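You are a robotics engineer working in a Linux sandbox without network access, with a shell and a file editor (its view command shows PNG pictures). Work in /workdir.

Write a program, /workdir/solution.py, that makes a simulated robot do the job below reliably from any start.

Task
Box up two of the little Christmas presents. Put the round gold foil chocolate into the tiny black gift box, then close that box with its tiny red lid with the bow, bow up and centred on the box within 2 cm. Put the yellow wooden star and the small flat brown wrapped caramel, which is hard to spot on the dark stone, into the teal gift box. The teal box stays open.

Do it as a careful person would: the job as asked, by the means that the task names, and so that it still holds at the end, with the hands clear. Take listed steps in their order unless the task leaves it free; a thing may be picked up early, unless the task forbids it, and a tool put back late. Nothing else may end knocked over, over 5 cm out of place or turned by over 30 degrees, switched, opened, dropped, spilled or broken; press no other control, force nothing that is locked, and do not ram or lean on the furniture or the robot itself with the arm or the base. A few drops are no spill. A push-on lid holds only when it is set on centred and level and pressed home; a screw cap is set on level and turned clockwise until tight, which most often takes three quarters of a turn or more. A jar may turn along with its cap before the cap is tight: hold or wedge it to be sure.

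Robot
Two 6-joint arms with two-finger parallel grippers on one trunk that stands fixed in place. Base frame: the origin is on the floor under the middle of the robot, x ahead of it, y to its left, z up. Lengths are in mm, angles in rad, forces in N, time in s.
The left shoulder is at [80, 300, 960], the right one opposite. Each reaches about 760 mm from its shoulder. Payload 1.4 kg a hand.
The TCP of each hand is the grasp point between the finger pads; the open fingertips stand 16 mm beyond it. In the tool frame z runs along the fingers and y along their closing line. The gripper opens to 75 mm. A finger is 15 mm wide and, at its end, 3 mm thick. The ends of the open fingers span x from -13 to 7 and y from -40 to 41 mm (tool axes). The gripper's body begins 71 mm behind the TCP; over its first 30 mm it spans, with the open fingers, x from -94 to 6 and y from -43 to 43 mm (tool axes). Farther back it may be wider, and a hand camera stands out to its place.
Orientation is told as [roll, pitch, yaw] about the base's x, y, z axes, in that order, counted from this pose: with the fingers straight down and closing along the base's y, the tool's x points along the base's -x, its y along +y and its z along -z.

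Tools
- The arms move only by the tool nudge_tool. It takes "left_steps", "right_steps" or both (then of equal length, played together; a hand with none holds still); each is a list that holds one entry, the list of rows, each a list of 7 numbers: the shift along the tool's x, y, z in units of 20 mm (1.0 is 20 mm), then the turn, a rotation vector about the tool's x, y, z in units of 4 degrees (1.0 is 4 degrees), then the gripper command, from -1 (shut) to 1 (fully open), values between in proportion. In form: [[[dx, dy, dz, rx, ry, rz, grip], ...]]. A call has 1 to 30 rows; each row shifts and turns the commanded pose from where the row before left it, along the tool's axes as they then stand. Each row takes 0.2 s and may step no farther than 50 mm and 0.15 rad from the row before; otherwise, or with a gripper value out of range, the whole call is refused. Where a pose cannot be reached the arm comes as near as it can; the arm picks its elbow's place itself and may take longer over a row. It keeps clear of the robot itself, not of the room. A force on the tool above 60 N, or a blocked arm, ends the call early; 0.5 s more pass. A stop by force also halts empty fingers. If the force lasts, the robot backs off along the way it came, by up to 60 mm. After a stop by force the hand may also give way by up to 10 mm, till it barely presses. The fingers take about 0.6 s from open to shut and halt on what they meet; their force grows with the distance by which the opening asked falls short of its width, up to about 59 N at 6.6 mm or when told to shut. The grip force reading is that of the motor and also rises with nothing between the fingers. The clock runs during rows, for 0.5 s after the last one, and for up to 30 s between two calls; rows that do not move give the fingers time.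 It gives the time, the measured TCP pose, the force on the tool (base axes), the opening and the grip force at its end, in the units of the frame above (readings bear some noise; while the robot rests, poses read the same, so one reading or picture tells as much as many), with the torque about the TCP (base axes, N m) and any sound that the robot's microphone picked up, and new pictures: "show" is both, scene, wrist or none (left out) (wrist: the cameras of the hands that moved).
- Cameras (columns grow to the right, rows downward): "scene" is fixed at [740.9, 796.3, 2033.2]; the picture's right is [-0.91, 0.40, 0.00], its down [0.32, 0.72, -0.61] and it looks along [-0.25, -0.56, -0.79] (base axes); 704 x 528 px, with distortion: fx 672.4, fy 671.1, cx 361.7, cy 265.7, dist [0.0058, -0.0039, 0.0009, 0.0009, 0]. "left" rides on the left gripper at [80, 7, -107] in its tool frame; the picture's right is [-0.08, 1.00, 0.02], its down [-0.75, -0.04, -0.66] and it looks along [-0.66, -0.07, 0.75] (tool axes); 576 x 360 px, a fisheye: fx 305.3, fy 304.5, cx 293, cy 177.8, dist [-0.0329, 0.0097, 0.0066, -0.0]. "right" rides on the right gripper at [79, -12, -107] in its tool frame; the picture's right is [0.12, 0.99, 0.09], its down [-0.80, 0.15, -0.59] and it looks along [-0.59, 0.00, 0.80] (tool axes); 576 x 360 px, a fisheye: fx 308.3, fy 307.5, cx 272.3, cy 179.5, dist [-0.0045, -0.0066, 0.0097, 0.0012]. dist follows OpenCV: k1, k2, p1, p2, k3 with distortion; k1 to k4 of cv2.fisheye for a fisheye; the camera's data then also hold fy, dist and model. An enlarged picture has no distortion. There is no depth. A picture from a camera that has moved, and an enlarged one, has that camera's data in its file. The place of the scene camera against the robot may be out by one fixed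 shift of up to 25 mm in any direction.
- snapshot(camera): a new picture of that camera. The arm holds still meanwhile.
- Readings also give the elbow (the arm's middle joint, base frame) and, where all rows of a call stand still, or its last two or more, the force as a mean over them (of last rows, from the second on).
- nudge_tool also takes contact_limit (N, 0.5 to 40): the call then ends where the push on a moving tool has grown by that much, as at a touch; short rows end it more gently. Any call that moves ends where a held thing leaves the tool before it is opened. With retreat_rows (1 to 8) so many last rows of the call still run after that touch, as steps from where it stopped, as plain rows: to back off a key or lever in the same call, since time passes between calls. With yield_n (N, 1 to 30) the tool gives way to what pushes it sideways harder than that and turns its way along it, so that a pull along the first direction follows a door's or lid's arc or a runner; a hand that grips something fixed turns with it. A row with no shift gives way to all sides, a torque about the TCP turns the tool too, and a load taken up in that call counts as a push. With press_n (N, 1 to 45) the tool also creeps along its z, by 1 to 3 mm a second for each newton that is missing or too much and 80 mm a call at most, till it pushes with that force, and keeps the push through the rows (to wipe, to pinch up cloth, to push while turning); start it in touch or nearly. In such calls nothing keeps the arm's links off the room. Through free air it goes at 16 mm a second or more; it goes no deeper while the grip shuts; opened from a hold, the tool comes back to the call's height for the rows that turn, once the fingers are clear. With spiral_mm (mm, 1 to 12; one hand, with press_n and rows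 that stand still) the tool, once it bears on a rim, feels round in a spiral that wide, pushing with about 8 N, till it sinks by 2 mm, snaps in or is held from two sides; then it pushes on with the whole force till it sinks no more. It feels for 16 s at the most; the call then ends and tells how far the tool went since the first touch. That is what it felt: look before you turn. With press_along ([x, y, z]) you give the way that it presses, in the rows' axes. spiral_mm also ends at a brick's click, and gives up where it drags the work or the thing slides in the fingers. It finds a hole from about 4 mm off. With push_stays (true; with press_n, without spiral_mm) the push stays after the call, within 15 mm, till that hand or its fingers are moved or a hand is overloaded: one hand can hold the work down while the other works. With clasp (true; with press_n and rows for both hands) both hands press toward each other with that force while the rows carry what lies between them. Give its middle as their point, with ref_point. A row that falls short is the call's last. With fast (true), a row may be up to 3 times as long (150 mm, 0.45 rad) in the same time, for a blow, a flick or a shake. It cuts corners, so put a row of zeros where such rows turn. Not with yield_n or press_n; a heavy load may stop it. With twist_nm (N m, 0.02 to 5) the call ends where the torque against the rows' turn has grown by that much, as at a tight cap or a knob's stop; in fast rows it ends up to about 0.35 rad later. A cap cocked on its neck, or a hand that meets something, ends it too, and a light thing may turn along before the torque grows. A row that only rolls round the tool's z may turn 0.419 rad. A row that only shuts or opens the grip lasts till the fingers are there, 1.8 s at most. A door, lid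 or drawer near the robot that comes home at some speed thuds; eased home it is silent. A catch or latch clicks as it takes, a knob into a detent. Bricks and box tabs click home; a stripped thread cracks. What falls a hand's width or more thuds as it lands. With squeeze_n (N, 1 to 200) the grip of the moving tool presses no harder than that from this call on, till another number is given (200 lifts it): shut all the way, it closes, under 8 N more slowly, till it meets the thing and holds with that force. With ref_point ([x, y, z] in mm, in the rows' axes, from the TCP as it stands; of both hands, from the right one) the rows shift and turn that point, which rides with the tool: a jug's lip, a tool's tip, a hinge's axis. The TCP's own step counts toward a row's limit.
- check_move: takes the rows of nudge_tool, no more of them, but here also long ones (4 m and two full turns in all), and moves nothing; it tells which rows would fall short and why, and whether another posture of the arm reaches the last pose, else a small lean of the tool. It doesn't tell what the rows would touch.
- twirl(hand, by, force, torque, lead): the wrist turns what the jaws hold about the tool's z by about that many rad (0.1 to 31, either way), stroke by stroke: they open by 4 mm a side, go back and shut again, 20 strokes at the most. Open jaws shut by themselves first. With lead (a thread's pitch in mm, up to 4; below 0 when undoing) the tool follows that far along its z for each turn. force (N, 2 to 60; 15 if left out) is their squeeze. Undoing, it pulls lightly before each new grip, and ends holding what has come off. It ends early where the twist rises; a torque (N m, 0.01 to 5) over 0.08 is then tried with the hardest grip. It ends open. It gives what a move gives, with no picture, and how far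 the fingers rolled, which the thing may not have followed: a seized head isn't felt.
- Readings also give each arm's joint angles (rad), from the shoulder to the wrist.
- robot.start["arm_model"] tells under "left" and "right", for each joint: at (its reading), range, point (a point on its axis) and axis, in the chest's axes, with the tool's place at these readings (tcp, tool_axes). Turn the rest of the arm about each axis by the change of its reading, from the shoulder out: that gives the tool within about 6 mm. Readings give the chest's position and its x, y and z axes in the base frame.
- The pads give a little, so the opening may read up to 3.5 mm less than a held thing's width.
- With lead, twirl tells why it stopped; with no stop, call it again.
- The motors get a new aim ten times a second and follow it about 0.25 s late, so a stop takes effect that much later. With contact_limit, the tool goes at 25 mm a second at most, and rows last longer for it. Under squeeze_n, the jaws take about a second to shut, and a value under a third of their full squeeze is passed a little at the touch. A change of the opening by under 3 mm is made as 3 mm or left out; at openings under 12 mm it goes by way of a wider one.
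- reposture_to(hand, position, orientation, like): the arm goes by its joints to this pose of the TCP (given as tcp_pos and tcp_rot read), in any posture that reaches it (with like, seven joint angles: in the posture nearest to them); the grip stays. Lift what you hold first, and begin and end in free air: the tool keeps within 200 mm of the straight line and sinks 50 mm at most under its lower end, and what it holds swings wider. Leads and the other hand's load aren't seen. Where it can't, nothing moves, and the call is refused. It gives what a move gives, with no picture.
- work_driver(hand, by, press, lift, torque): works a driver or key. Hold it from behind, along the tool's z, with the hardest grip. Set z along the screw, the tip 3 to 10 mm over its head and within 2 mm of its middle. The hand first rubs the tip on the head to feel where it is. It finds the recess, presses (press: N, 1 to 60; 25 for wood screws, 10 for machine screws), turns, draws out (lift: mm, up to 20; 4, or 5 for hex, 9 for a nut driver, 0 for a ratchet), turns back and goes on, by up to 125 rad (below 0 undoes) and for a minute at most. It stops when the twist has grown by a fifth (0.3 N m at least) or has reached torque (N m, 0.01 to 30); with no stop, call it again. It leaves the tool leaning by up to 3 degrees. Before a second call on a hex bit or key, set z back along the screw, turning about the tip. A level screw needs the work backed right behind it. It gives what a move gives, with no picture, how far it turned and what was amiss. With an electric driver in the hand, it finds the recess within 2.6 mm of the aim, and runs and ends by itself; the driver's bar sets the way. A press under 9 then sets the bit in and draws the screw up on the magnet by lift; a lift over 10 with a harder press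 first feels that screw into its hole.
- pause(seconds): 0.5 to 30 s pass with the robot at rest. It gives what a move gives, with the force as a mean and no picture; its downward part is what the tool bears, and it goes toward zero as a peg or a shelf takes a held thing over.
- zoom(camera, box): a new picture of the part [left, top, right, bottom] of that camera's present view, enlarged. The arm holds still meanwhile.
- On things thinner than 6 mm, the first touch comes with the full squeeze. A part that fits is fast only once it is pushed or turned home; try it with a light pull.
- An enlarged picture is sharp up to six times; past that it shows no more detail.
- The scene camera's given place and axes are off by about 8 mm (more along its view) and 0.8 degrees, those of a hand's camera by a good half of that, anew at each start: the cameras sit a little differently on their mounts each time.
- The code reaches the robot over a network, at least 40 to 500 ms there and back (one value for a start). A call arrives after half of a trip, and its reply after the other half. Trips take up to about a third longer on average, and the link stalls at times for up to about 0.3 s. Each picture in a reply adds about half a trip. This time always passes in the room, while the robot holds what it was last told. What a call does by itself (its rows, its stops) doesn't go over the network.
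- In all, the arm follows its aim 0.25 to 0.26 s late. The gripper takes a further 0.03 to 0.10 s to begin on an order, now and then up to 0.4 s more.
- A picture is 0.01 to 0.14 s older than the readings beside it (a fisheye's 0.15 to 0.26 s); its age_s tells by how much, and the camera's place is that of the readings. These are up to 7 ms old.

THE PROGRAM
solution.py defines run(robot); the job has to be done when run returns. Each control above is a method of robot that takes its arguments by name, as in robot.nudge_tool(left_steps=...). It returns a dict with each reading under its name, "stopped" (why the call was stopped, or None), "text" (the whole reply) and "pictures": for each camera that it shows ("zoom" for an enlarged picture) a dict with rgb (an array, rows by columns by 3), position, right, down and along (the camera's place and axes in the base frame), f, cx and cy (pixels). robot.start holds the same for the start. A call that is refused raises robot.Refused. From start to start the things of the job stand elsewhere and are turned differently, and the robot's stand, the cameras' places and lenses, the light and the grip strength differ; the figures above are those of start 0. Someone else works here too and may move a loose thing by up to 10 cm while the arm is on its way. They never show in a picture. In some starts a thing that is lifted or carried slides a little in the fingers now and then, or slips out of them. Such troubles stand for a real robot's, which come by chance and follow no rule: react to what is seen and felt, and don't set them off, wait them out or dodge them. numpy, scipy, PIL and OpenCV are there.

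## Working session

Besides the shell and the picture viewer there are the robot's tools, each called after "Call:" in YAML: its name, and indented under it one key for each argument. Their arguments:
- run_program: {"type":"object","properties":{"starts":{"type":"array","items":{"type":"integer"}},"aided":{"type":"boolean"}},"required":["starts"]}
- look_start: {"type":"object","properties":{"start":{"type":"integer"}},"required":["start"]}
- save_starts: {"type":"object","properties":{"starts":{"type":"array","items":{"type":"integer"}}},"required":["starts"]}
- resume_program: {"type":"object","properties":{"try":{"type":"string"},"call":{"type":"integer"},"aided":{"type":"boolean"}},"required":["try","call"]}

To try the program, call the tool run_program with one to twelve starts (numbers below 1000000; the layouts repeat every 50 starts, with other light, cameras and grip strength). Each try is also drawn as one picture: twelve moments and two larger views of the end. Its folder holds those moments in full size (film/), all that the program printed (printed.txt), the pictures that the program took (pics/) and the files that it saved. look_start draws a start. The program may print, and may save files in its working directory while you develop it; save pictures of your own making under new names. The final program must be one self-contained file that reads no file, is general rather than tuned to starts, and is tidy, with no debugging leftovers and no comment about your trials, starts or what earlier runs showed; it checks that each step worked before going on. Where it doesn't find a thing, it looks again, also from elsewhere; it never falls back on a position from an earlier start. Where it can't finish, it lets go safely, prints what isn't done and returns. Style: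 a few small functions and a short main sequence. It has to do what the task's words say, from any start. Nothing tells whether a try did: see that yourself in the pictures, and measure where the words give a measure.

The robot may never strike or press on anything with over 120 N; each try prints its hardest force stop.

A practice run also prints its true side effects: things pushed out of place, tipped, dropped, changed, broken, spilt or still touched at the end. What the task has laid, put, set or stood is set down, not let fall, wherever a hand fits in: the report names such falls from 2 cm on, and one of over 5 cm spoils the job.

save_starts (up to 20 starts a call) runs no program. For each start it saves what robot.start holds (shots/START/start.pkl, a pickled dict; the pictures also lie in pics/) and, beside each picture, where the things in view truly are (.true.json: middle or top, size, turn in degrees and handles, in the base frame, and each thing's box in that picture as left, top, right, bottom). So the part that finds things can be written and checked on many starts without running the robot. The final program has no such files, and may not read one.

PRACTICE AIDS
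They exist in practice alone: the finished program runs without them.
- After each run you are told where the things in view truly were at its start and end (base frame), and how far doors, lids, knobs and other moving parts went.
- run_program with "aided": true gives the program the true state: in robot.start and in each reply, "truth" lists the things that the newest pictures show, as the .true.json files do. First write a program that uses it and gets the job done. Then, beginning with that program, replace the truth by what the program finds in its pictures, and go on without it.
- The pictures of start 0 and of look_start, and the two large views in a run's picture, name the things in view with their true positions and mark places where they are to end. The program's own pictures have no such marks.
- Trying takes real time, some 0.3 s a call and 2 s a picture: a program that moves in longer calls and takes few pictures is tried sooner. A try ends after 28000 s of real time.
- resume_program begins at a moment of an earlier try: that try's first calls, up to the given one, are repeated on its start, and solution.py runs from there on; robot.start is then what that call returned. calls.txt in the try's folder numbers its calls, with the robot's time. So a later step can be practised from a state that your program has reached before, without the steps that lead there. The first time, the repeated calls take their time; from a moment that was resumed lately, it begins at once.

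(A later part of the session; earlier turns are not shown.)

```bash
cd /workdir && cat dev/parts/p7* && cat dev/parts/p1* dev/parts/p2*
```

```text
# ---------------------------------------------------------------- the job

class Bench:
    """The robot at its counter, with the places of the things as last seen."""

    def __init__(self, robot):
        self.robot, self.counter = robot, None
        self.hands = [Hand(robot, "left"), Hand(robot, "right")]
        self.places, self.colours = {}, {}
        self.packed, self.regripped, self.doubted = set(), set(), []
        self.clutter = np.zeros(MAP_SIZE[::-1].astype(int), np.float32)

    def terrain(self, thing=None, box=None):
        return Terrain(self.clutter, {shape: place for shape, place in self.places.items() if shape is not thing}, box)

    # ---- moving

    def travel(self, hand, goal):
        """Go to some joint angles low over the counter, rising over whatever is in the way."""
        heights = self.terrain(hand.load).travel
        points = np.vstack([hand_points(FULL_GAP), hand_points(30), *([carry(hand.hold, hand.load.skin)] if hand.load else [])])
        path = np.linspace(hand.joints, goal, 2 + int(norm((goal - hand.joints) * (5, 5, 4, 3, 2, 1.5)) / 0.25))
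        lifts = depth(heights, hand.place_at(path), points) + (18 if hand.load else 30)
        lifts = ndimage.maximum_filter1d(np.r_[max(lifts[0], 0), lifts[1:-1], max(lifts[-1], 0)], 3)
        lifts = np.max(lifts - 20 * abs(np.subtract.outer(*[np.arange(len(path))] * 2)), 1)
        hand.follow([*hand.lifted(path, lifts), goal], stride=30 if hand.load else 40)

    def hover(self, hand, tool, height):
        self.travel(hand, hand.lifted(hand.joints_for(tool), height))

    def rise(self, hand, height, stride=8):
        hand.follow([hand.lifted(hand.aim, height)], stride)

    def park(self, hand):
        if norm(hand.joints - hand.posture(*PARKED)) > 0.2:
            self.travel(hand, hand.posture(*PARKED))
            hand.renew_aim()

    def touch_down(self, hand, tool):
        """Ease down on a tool pose, but not far into what stops the hand before."""
        allowed = hand.place[2, 3] - tool[2, 3] + 16
        for _ in range(8):
            height = hand.place[2, 3] - tool[2, 3]
            drop = min(height, 0.5 * height + 2, allowed)
            if drop < 1:
                break
            hand.steer(hand.above(tool, height - drop))
            allowed = min(allowed - drop, hand.place[2, 3] - tool[2, 3] + 5)

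    def approach(self, hand, goal, gate, tolerance, target=None):
        """Line up by camera `gate` mm over the tool pose that goal() gives, then come down on it."""
        for above in (18, 10, 6, 3, 1, 0, 0, 0):
            hand.steer(hand.above(goal(), gate + above))
            view = self.look(hand, target)
            miss = apart(hand.place, hand.above(goal(), gate + above))
            if above <= 10 and miss < tolerance:
                break
        if target:
            self.confirm(hand, view, target)
        if miss > 3 * tolerance:
            raise Setback(f"the {hand.name} hand does not line up")
        self.touch_down(hand, goal())

    # ---- looking

    def look(self, hand, target=None):
        """Take a picture with a hand's camera. It tells the places of the hand, its load and a target."""
        glance = hand.glance().without(finger_parts(hand.gap))
        if hand.load:
            self.inspect(hand, glance)
            glance = glance.without(hand.load.parts, hand.hold, 21)
        stone = glance.seen_from(hand.place).without(placed(self.places, hand.load), margin=21)
        fix = self.counter.register(stone)
        if fix:
            hand.learn(hand.joints, fix[0].place @ inv(glance.place))
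            self.counter.extend(fix[0])
        elif target is TEAL_BOX:    # it hides the stone, and serves as the landmark instead
            seen, score = fit([glance.seen_from(hand.place)], target, self.places[target], SLIDE, (3.0, 1.2), leash=20)
            if score > 0.5:
                hand.learn(hand.joints, self.places[target] @ inv(seen) @ hand.place)
        view = glance.seen_from(hand.place)
        if target and not target.glossy:
            overhead = self.counter.view.without(placed(self.places, target, *self.packed), margin=3)
            ways = SLIDE[:2] if target is CHOCOLATE else SLIDE_AND_TURN
            self.places[target] = fit([overhead, view], target, self.places[target], ways, leash=20)[0]
        return view

    def inspect(self, hand, glance):
        """See that the load is still between the fingers, and follow it if it has slid down."""
        thing = hand.load
        shape = thing.squashed(hand.hold[1, :3], hand.gap) if thing is LID else thing
        hold, score = fit([glance], shape, hand.hold, [np.r_[hand.place[2, :3] * (1, 0, 1), 0, 0, 0]])
        if not thing.glossy and score > max(0.5, showing([glance], shape, hand.hold) + 0.2):
            hand.hold = hold
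        if hand.gap < 8 or thing is LID and area_of(self.colours[LID], glance, BOW, hand.hold) < 60:
            hand.load = None
            raise Setback(f"the {thing.name} has left the fingers")

    def confirm(self, hand, view, shape):
        """See that nobody has moved a thing since the last survey."""
        place, blocking = self.places[shape], finger_parts(hand.gap) + HOUSING
        if hand.load:
            blocking += placed({hand.load: hand.hold})
        now = self.counter.close_up(carry(place, shape.corners)).without(blocking, hand.place, 15)
        others = placed(self.places, shape, BOX_OF.get(shape))
        likeness = unchanged(self.counter.view.without(others, margin=3), now, shape, place)
        if likeness is None:
            there = shape.glossy or search(view, shape, place[:2, 3] + grid(*[np.arange(-12, 13, 3)] * 2), 1)[0][1] > 0.3
        else:
            there = likeness > 0.33
        found_there_again = any(apart(place, doubted) < 5 for doubted in self.doubted)
        if not (there or found_there_again):
            self.doubted.append(place)
            self.lose(shape)
            raise Setback(f"the {shape.name} is not where it was")

    def lose(self, shape):
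        """Forget a thing's place, and until the next survey keep clear of where it may be."""
        middle = np.int32(self.places.pop(shape)[:2, 3] - MAP_CORNER)
        nearby = cv2.circle(np.zeros_like(self.clutter), middle, int(100 + shape.radius), shape.size[2], -1)
        self.clutter = np.maximum(self.clutter, nearby)

    def calibrate(self):
        """Bring the scene camera, the hand cameras and the arms into one frame."""
        for hand in self.hands:
            x, y, _ = hand.place[:3, 3]
            hand.follow([hand.joints_for(pose((min(x, 300), y, 100), hand.place[:3, :3])), hand.posture(*PARKED)])
            hand.find_fingers()
        self.counter, shots = Counter(self.robot), []
        for hand in self.hands:
            for outlook in OUTLOOKS:
                hand.follow([hand.posture(*outlook)], stride=40)
                shots.append((hand, hand.joints, hand.glance().without(finger_parts(hand.gap))))
            hand.follow([hand.posture(*PARKED)], stride=40)
        for _ in range(2):
            self.counter.level([fix for _, _, _, fix in self.locate(shots)])
        located = [entry[:3] for entry in self.locate(shots)]
        factor = oversize(located)
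        self.counter.adopt(replace(self.counter.view, place=shrunk(self.counter.view.place, factor)))
        for hand, joints, place in 2 * located:
            hand.learn(joints, shrunk(place, factor))

    def locate(self, shots):
        """For each of the hands' pictures that matches the grain: hand, joint angles, place and match."""
        located = []
        for hand, joints, glance in shots:
            fix = self.counter.register(glance.seen_from(hand.place_at(joints)), lost=True)
            if fix:
                located.append((hand, joints, fix[0].place @ inv(glance.place), fix))
                hand.learn(*located[-1][1:3])
        if not all(hand.fixes for hand in self.hands):
            raise Setback("a hand's camera does not recognise the counter")
        return located

    def take_stock(self):
        """Find every thing in a new picture of the scene camera: on the counter or in its box."""
        earlier, last, self.places = self.counter.view, self.places, {}
        self.counter.photograph()
        for shape in (TEAL_BOX, STAR, LID, BLACK_BOX, CHOCOLATE, CARAMEL):
            tracked, boxed = shape in self.colours and shape in last, shape in self.packed - {LID}
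            place = self.counter.find(shape, self.places, None if boxed else last.get(shape), tracked and earlier)
            if self.is_inside(shape, place, last.get(shape)):
                self.packed.add(shape)
                box = self.places[BOX_OF[shape]]
                near = shape in last and apart(last[shape], box) < 20
                place = last[shape] if near else box
            else:
                self.packed.discard(shape)
            if place is not None:
                self.places[shape] = place
            if shape is BLACK_BOX:
                self.judge_lid()

    def is_inside(self, thing, place, last):
        """Whether a thing that has been handled is in its box; `place` is the best match on the counter."""
        box = BOX_OF.get(thing)
        if thing is LID or thing not in self.colours or box not in self.places:
            return False
        if thing in self.packed and (place is None or box is BLACK_BOX and LID in self.packed):
            return True
        stayed = thing not in self.packed and place is not None and last is not None and apart(place, last) < 20
        mouth = block(*box.size[:2] - 5, box.size[2], box.size[2])
        return not stayed and area_of(self.colours[thing], self.counter.view, mouth, self.places[box]) > 0.05 * np.prod(thing.size[:2])

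    def judge_lid(self):
        """Note whether the lid lies on the black box, and whether it is centred on it."""
        if LID in self.places and BLACK_BOX in self.places:
            lid, box = self.counter.view.at_height(self.places[LID], BLACK_BOX.size[2]), self.places[BLACK_BOX]
            if apart(lid, box) < 2 * LID_OFF:
                self.places[LID] = lid
            if apart(lid, box) < LID_OFF:
                self.packed.add(LID)

    def survey(self):
        for hand in self.hands:
            self.park(hand)
        self.take_stock()
        self.clutter = self.counter.clutter(self.places)

    def look_around(self, shape):
        """Seek a thing with the hands' cameras, wherever the scene camera does not see bare stone."""
        spots = grid(range(340, 830, 3), range(-640, 640, 3), [0])
        spots = spots[(on_map(self.counter.bare, spots) == 0) & (on_map(self.terrain().tight, spots) == 0)]
        for hand in self.hands:
            for outlook in OUTLOOKS:
                self.travel(hand, hand.posture(*outlook))
                view = self.look(hand).without(placed(self.places))
                for place, score in search(view, shape, spots[view.sees(spots), :2], 3):
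                    if score > shape.sure + 0.1:
                        self.places[shape] = place
                        return
            self.park(hand)
        raise Setback(f"the {shape.name} is nowhere to be seen")

    # ---- handling

    def pick(self, hand, thing, grasp, width):
        hand.opening = min(width + GRASP_ROOM, FULL_GAP)
        self.hover(hand, self.places[thing] @ grasp, 60)
        self.confirm(hand, self.look(hand), thing)
        self.approach(hand, lambda: self.places[thing] @ grasp, thing.size[2], 2.0, thing)
        self.look(hand)
        place, hold = self.places[thing], inv(hand.place) @ self.places[thing]
        if (hand.place - place @ grasp)[2, 3] > 9:
            raise Setback(f"the fingers do not get down beside the {thing.name}")
        hand.grip(max(width - thing.pinch, 0), squeeze_n=thing.squeeze)
        self.rise(hand, 10, stride=1)    # frees fingertips that drag on the counter
        first_gap = hand.gap
        if abs(first_gap - width) > 9:
            raise Setback(f"the fingers do not feel the {thing.name}")
        self.colours.setdefault(thing, np.nanmedian(colours(self.counter.view, thing.corners * (0.5, 0.5, 1), place), (0, 1)))
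        hand.load, hand.hold = thing, pose((0, (inv(grasp) - hold)[1, 3], 0)) @ hold
        self.rise(hand, 35)
        self.look(hand)
        if hand.gap < first_gap - 0.15 and thing not in self.regripped | {LID}:
            self.regripped.add(thing)
            raise Setback(f"the {thing.name} is creeping out of the fingers")

    def release(self, hand, room, height):
        """Open the fingers, note where the load lies, and rise clear of it."""
        thing, place = hand.load, hand.place @ hand.hold
        self.places[thing], hand.load = upright(*place[:2, 3], heading(place), place[2, 3] * (thing is LID)), None
        hand.grip(hand.gap + room)
        self.rise(hand, height)

    def stage(self, hand, place):
        """Set the load down on the counter."""
        self.hover(hand, place @ inv(hand.hold), 40)
        self.look(hand)
        self.approach(hand, lambda: place @ inv(hand.hold), 5, 6.0)
        self.release(hand, max(GRASP_ROOM, hand.load.slack), 45)

    def best_seat(self, hand, box):
        """Where to let go of the load, in the frame of its box."""
        terrain = self.terrain(hand.load, box)
        seating = seats_for(hand, terrain, hand.load, box, self.places[box])
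        costs, tools = seat_costs(hand, terrain, hand.load, seating, inv(hand.hold)[None], np.array([hand.gap]))
        if not np.isfinite(costs).any():
            raise Setback(f"the {box.name} is out of reach")
        return inv(self.places[box]) @ tools[costs.argmin(), 0] @ hand.hold

    def seat(self, hand, box):
        """Set the load down in or on its box."""
        thing, seat = hand.load, self.best_seat(hand, box)

        def goal():
            return self.places[box] @ seat @ inv(hand.hold)

        def gate():
            return max(box.size[2] + 5 - carry(seat, thing.skin)[:, 2].min(), 4)
        self.hover(hand, goal(), gate() + 35)
        self.confirm(hand, self.look(hand), box)
        seat = self.best_seat(hand, box)
        self.approach(hand, goal, gate(), 1.5 if box is BLACK_BOX else 2.5, box)
        self.packed.add(thing)
        self.release(hand, thing.slack, gate() + 35)
        if thing is LID and fit([self.look(hand)], LID, self.places[LID])[1] < 0.3:
            self.lose(LID)

    def move(self, thing):
        """Bring a thing to its box, or to a place from where a hand can take it there."""
        box = BOX_OF[thing]
        for shape in (thing, box):
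            if shape not in self.places:
                self.look_around(shape)
        hand, grasp, width, stage = plan_move(self.hands, self.counter, self.terrain, thing, box, self.places)
        self.park(next(other for other in self.hands if other is not hand))
        self.pick(hand, thing, grasp, width)
        if stage is None:
            self.seat(hand, box)
        else:
            self.stage(hand, stage)

    def set_aside(self, hand):
        """Put the load back where it came from, or on another place that is still free."""
        thing, origin = hand.load, self.places[hand.load]
        self.counter.photograph()
        box = self.counter.find(BOX_OF[thing], {})
        if box is not None:
            self.places[BOX_OF[thing]] = box
        terrain = self.terrain(thing)
        places = np.concatenate([[origin], staging_places(self.counter, terrain, thing)])
        costs = reach_costs(hand, terrain, places, inv(hand.hold)[None], np.array([hand.gap]))[:, 0]
        costs[0] = np.inf if depth(terrain.tight, origin, thing.skin) > 1 else -1
        self.stage(hand, places[costs.argmin()])

    def recover(self):
        """Let go safely after a setback."""
        for hand in self.hands:
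            for _ in range(2):
                if hand.load:
                    self.attempt(self.set_aside, hand)
            hand.load = None
            if hand.place[2, 3] < 80:
                self.attempt(hand.grip, hand.gap + GRASP_ROOM)
                self.attempt(self.rise, hand, 50)

    def attempt(self, step, *arguments):
        """Run a step and tell whether it went through."""
        try:
            step(*arguments)
        except (Setback, self.robot.Refused) as setback:
            print("Setback:", setback)
            return False
        return True

    def pack(self, thing):
        """Move a thing until it is seen to be where it belongs."""
        for _ in range(MOVES):
            if thing in self.packed:
                return
            if not self.attempt(self.move, thing):
                self.recover()
            self.attempt(self.survey)


def run(robot):
    bench = Bench(robot)
    if bench.attempt(bench.calibrate) and bench.attempt(bench.survey):
        bench.pack(CHOCOLATE)
        if CHOCOLATE in bench.packed:
            bench.pack(LID)
        bench.pack(STAR)
        bench.pack(CARAMEL)
    for thing, box in BOX_OF.items():
        if thing not in bench.packed:
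            print(f"Not done: the {thing.name} is not {'on' if thing is LID else 'in'} the {box.name}.")
# ---------------------------------------------------------------- geometry

def pose(position=(0, 0, 0), axes=np.eye(3)):
    """A 4 x 4 pose, or a stack of them."""
    position, axes = np.asarray(position, float), np.asarray(axes)
    out = np.zeros(np.broadcast_shapes(position.shape[:-1], axes.shape[:-2]) + (4, 4))
    out[..., :3, :3], out[..., :3, 3], out[..., 3, 3] = axes, position, 1
    return out


def turn(axis, angle):
    """The pose turned by an angle, or by each of many, about "x", "y" or "z"."""
    angle = np.asarray(angle, float)
    axes = Rotation.from_euler(axis, angle.reshape(-1, 1)).as_matrix()
    return pose(axes=axes.reshape(angle.shape + (3, 3)))


def upright(x, y, yaw, z=0.0):
    return pose(np.stack(np.broadcast_arrays(x, y, z), -1)) @ turn("z", yaw)


def raised(place, height):
    return pose((0, 0, height)) @ place


def shrunk(place, factor):
    return pose(place[:3, 3] / factor, place[:3, :3])


def heading(place):
    return np.arctan2(place[..., 1, 0], place[..., 0, 0])


def apart(one, other):
    return norm(one[:2, 3] - other[:2, 3])


def carry(place, points):
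    """Points given in a pose's frame, or in each of many, as seen from outside."""
    return np.asarray(points, float) @ np.swapaxes(place[..., :3, :3], -1, -2) + place[..., None, :3, 3]


def shifted(place, step):
    """The pose moved by a shift and a rotation vector, both in outer axes."""
    return pose(place[:3, 3] + step[:3], Rotation.from_rotvec(step[3:]).as_matrix() @ place[:3, :3])


def step_between(start, end):
    twist = Rotation.from_matrix(end[..., :3, :3] @ np.swapaxes(start[..., :3, :3], -1, -2)).as_rotvec()
    return np.concatenate([end[..., :3, 3] - start[..., :3, 3], twist], -1)


def grid(*values):
    return np.stack(np.meshgrid(*values, indexing="ij"), -1).reshape(-1, len(values))


def tool_pose(joints):
    """Forward kinematics, from the point of the first axis at shoulder height."""
    swing, shoulder, elbow, pitch, side, roll = np.moveaxis(joints, -1, 0)
    return (turn("z", swing) @ pose((SHOULDER_OUT, 0, 0)) @ turn("y", shoulder) @ pose((0, 0, UPPER_ARM))
            @ turn("y", elbow) @ pose((0, 0, FOREARM)) @ turn("y", pitch) @ pose((0, 0, WRIST))
            @ turn("x", -side) @ turn("z", roll) @ pose(WRIST_TO_TCP))


def joint_angles(tool, least_elbow=0.0):
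    """Inverse of tool_pose for one or many poses; out of reach, the arm points toward them."""
    wrist = tool[..., :3, 3] - tool[..., :3, :3] @ WRIST_TO_TCP
    swing = np.arctan2(wrist[..., 1], wrist[..., 0])
    axes = (turn("z", -swing) @ tool)[..., :3, :3]
    slope = np.pi - np.arctan2(axes[..., 0, 2], -axes[..., 2, 2])
    out = np.hypot(wrist[..., 0], wrist[..., 1]) - SHOULDER_OUT - WRIST * np.sin(slope)
    up = wrist[..., 2] - WRIST * np.cos(slope)
    elbow = np.arccos(np.clip((out**2 + up**2 - UPPER_ARM**2 - FOREARM**2) / (2 * UPPER_ARM * FOREARM), -1, np.cos(least_elbow)))
    shoulder = np.arctan2(out, up) - np.arctan2(FOREARM * np.sin(elbow), UPPER_ARM + FOREARM * np.cos(elbow))
    side = np.arcsin(np.clip(axes[..., 1, 2], -1, 1))
    roll = np.arctan2(axes[..., 1, 0], axes[..., 1, 1])
    return np.stack([swing, shoulder, elbow, slope - shoulder - elbow, side, roll], -1)


# ---------------------------------------------------------------- shapes

@dataclass(eq=False)
class Shape:
    """A thing as convex parts, with its origin under its middle."""
    name: str
    parts: list
    tint: tuple            # weights on log red, green and blue that make it stand out from its ground
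    period: float = np.pi  # the least turn that leaves it looking the same
    glossy: bool = False   # shows its tint only when seen from above
    sure: float = 0.45     # the outline score from which it counts as seen
    walls: list = None     # the solid parts of a hollow thing
    patch: "Shape" = None  # a part with a tint of its own that is easier to spot
    grips: list = ()       # x, y, heading of the hand, and the width between the pads
    slant: float = 0.0     # how far the closing line may comfortably slope
    waist: float = 8.0     # how high the fingertips may be and still hold it
    squeeze: float = 5.0
    pinch: float = np.inf  # how far the fingers may close beyond the touch
    slack: float = 5.0     # how far they open to let go in a box

    @cached_property
    def corners(self):
        return np.vstack(self.parts)

    @cached_property
    def radius(self):
        return norm(self.corners[:, :2], axis=1).max()

    @cached_property
    def size(self):
        return np.r_[np.ptp(self.corners[:, :2], axis=0), self.corners[:, 2].max()]

    @cached_property
    def skin(self):
        return wire(self.parts, 6)

    def squashed(self, axis, width):
        """The shape pressed together to a width along an axis."""
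        def press(shape):
            return shape and replace(shape, parts=[part @ matrix for part in shape.parts], patch=press(shape.patch))
        matrix = np.eye(3) - max(1 - width / np.ptp(self.corners @ axis), 0) * np.outer(axis, axis)
        return press(self)


def block(length, width, foot, top):
    return grid([-length / 2, length / 2], [-width / 2, width / 2], [foot, top])


def ring(along, across, height, count=16):
    angle = np.arange(count) * 2 * np.pi / count
    return np.c_[along * np.cos(angle), across * np.sin(angle), np.full(count, height)]


def repeated(part, count):
    return list(carry(turn("z", np.arange(count) * 2 * np.pi / count), part))


def open_box(name, length, width, height, wall, **looks):
    ends = repeated(block(wall, width, 0, height) + ((length - wall) / 2, 0, 0), 2)
    sides = repeated(block(length, wall, 0, height) + (0, (width - wall) / 2, 0), 2)
    return Shape(name, [block(length, width, 0, height)], walls=[block(length, width, 0, 2), *ends, *sides], **looks)


def wire(parts, spacing):
    """Points along the edges of convex parts."""
    edges = [part[[face[i - 1], face[i]]] for part in parts for face in ConvexHull(part).simplices for i in range(3)]
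    points = np.vstack([*parts, *(np.linspace(a, b, 2 + int(norm(a - b) / spacing)) for a, b in edges)])
    return points[np.unique(points // spacing, axis=0, return_index=True)[1]]


def placed(places, *but):
    """The parts of all the shapes at their places, but for some."""
    return [carry(place, part) for shape, place in places.items() if shape not in but for part in shape.parts]


def finger_parts(gap, sections=4):
    """Both fingers in the tool frame, section by section from the tips."""
    cuts = [grid([back, 6.5], [gap / 2 + inner, gap / 2 + outer], [z]) for z, back, inner, outer in FINGER_CUTS]
    return [np.vstack(cuts[i:i + 2]) * (1, side, 1) for i in range(sections) for side in (1, -1)]


def hand_points(gap):
    """Points all over a hand in the tool frame, for one gap or for each of many."""
    return HAND + np.multiply.outer(np.asarray(gap) / 2, HAND_SPREAD)


FINGER_CUTS = [(16, -5, 0, 2.6), (-10, -30, 1.0, 9.0), (-33, -52, 2, 20), (-54, -94, 3, 30), (-75, -94, 3, 30)]
FINGER = np.vstack([np.linspace((x0, a[3], a[0]), (x1, b[3], b[0]), 9) for a, b in zip(FINGER_CUTS, FINGER_CUTS[1:4])
                    for x0, x1 in ((6.5, 6.5), (a[1], b[1]))])
HOUSING = [grid([-100, 12], [-62, 62], [-100, -62]), grid([-130, 10], [-45, 45], [-200, -125]),
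           carry(pose((89, 0, -114)) @ turn("y", -0.65), block(37, 62, -17.5, 17.5))]
HAND = np.vstack([FINGER, FINGER * (1, -1, 1), wire(HOUSING, 16)])
HAND_SPREAD = np.outer(np.repeat([1, -1, 0], [len(FINGER), len(FINGER), len(HAND) - 2 * len(FINGER)]), (0, 1, 0))

STAR_POINT = [(x, y, z) for x, y in ((0, 0), (15.3, -11.1), (38, 0), (15.3, 11.1)) for z in (0, 16)]
BLACK_BOX = open_box("black box", 48, 34, 27, 2, tint=(-4, -4, 5))
TEAL_BOX = open_box("teal box", 100.5, 100.5, 62, 4, tint=(-4, 3, 1), period=np.pi / 2, sure=0.35)
CHOCOLATE = Shape("chocolate", [np.vstack([ring(r, r, z) for r, z in ((9, 0), (11.5, 4), (11.5, 9), (9, 14), (4, 17.5))])],
                  (3, 5, -8), 0.1, grips=[(0, 0, yaw, 23) for yaw in np.arange(24) * np.pi / 12], slant=0.19, waist=8.5)
BOW = np.vstack([ring(r, 0.75 * r, z) for r, z in ((26.2, 10.3), (29.4, 12.6), (27.7, 16.4), (19, 20.4))])
LID = Shape("lid", [block(48.5, 35.5, 4.2, 7.5), BOW], (1, -6, 4), sure=0.4, patch=Shape("bow", [BOW], (5, -5, 0)),
            grips=[(0, 0, i * np.pi / 2, (44, 58)[i % 2]) for i in range(4)], slant=0.06, waist=9, pinch=5, slack=20)
STAR = Shape("star", repeated(STAR_POINT, 5), (3, 3, -5), 0.4 * np.pi, slant=0.07, waist=9, squeeze=22,
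             grips=[(-28 * np.cos(yaw), -28 * np.sin(yaw), yaw + flip, 44) for yaw, flip in grid(np.arange(5) * 0.4 * np.pi, [0, np.pi])])
CARAMEL = Shape("caramel", [np.vstack([block(90, 16, 4, 8), block(40, 26, 0, 10), block(55, 10, 0, 18)])], (14, -7, -10), glossy=True, sure=0.35,
                grips=[(0, 0, 0, 26), (0, 0, np.pi, 26)], slant=0.16)
BOX_OF = {CHOCOLATE: BLACK_BOX, LID: BLACK_BOX, STAR: TEAL_BOX, CARAMEL: TEAL_BOX}
```

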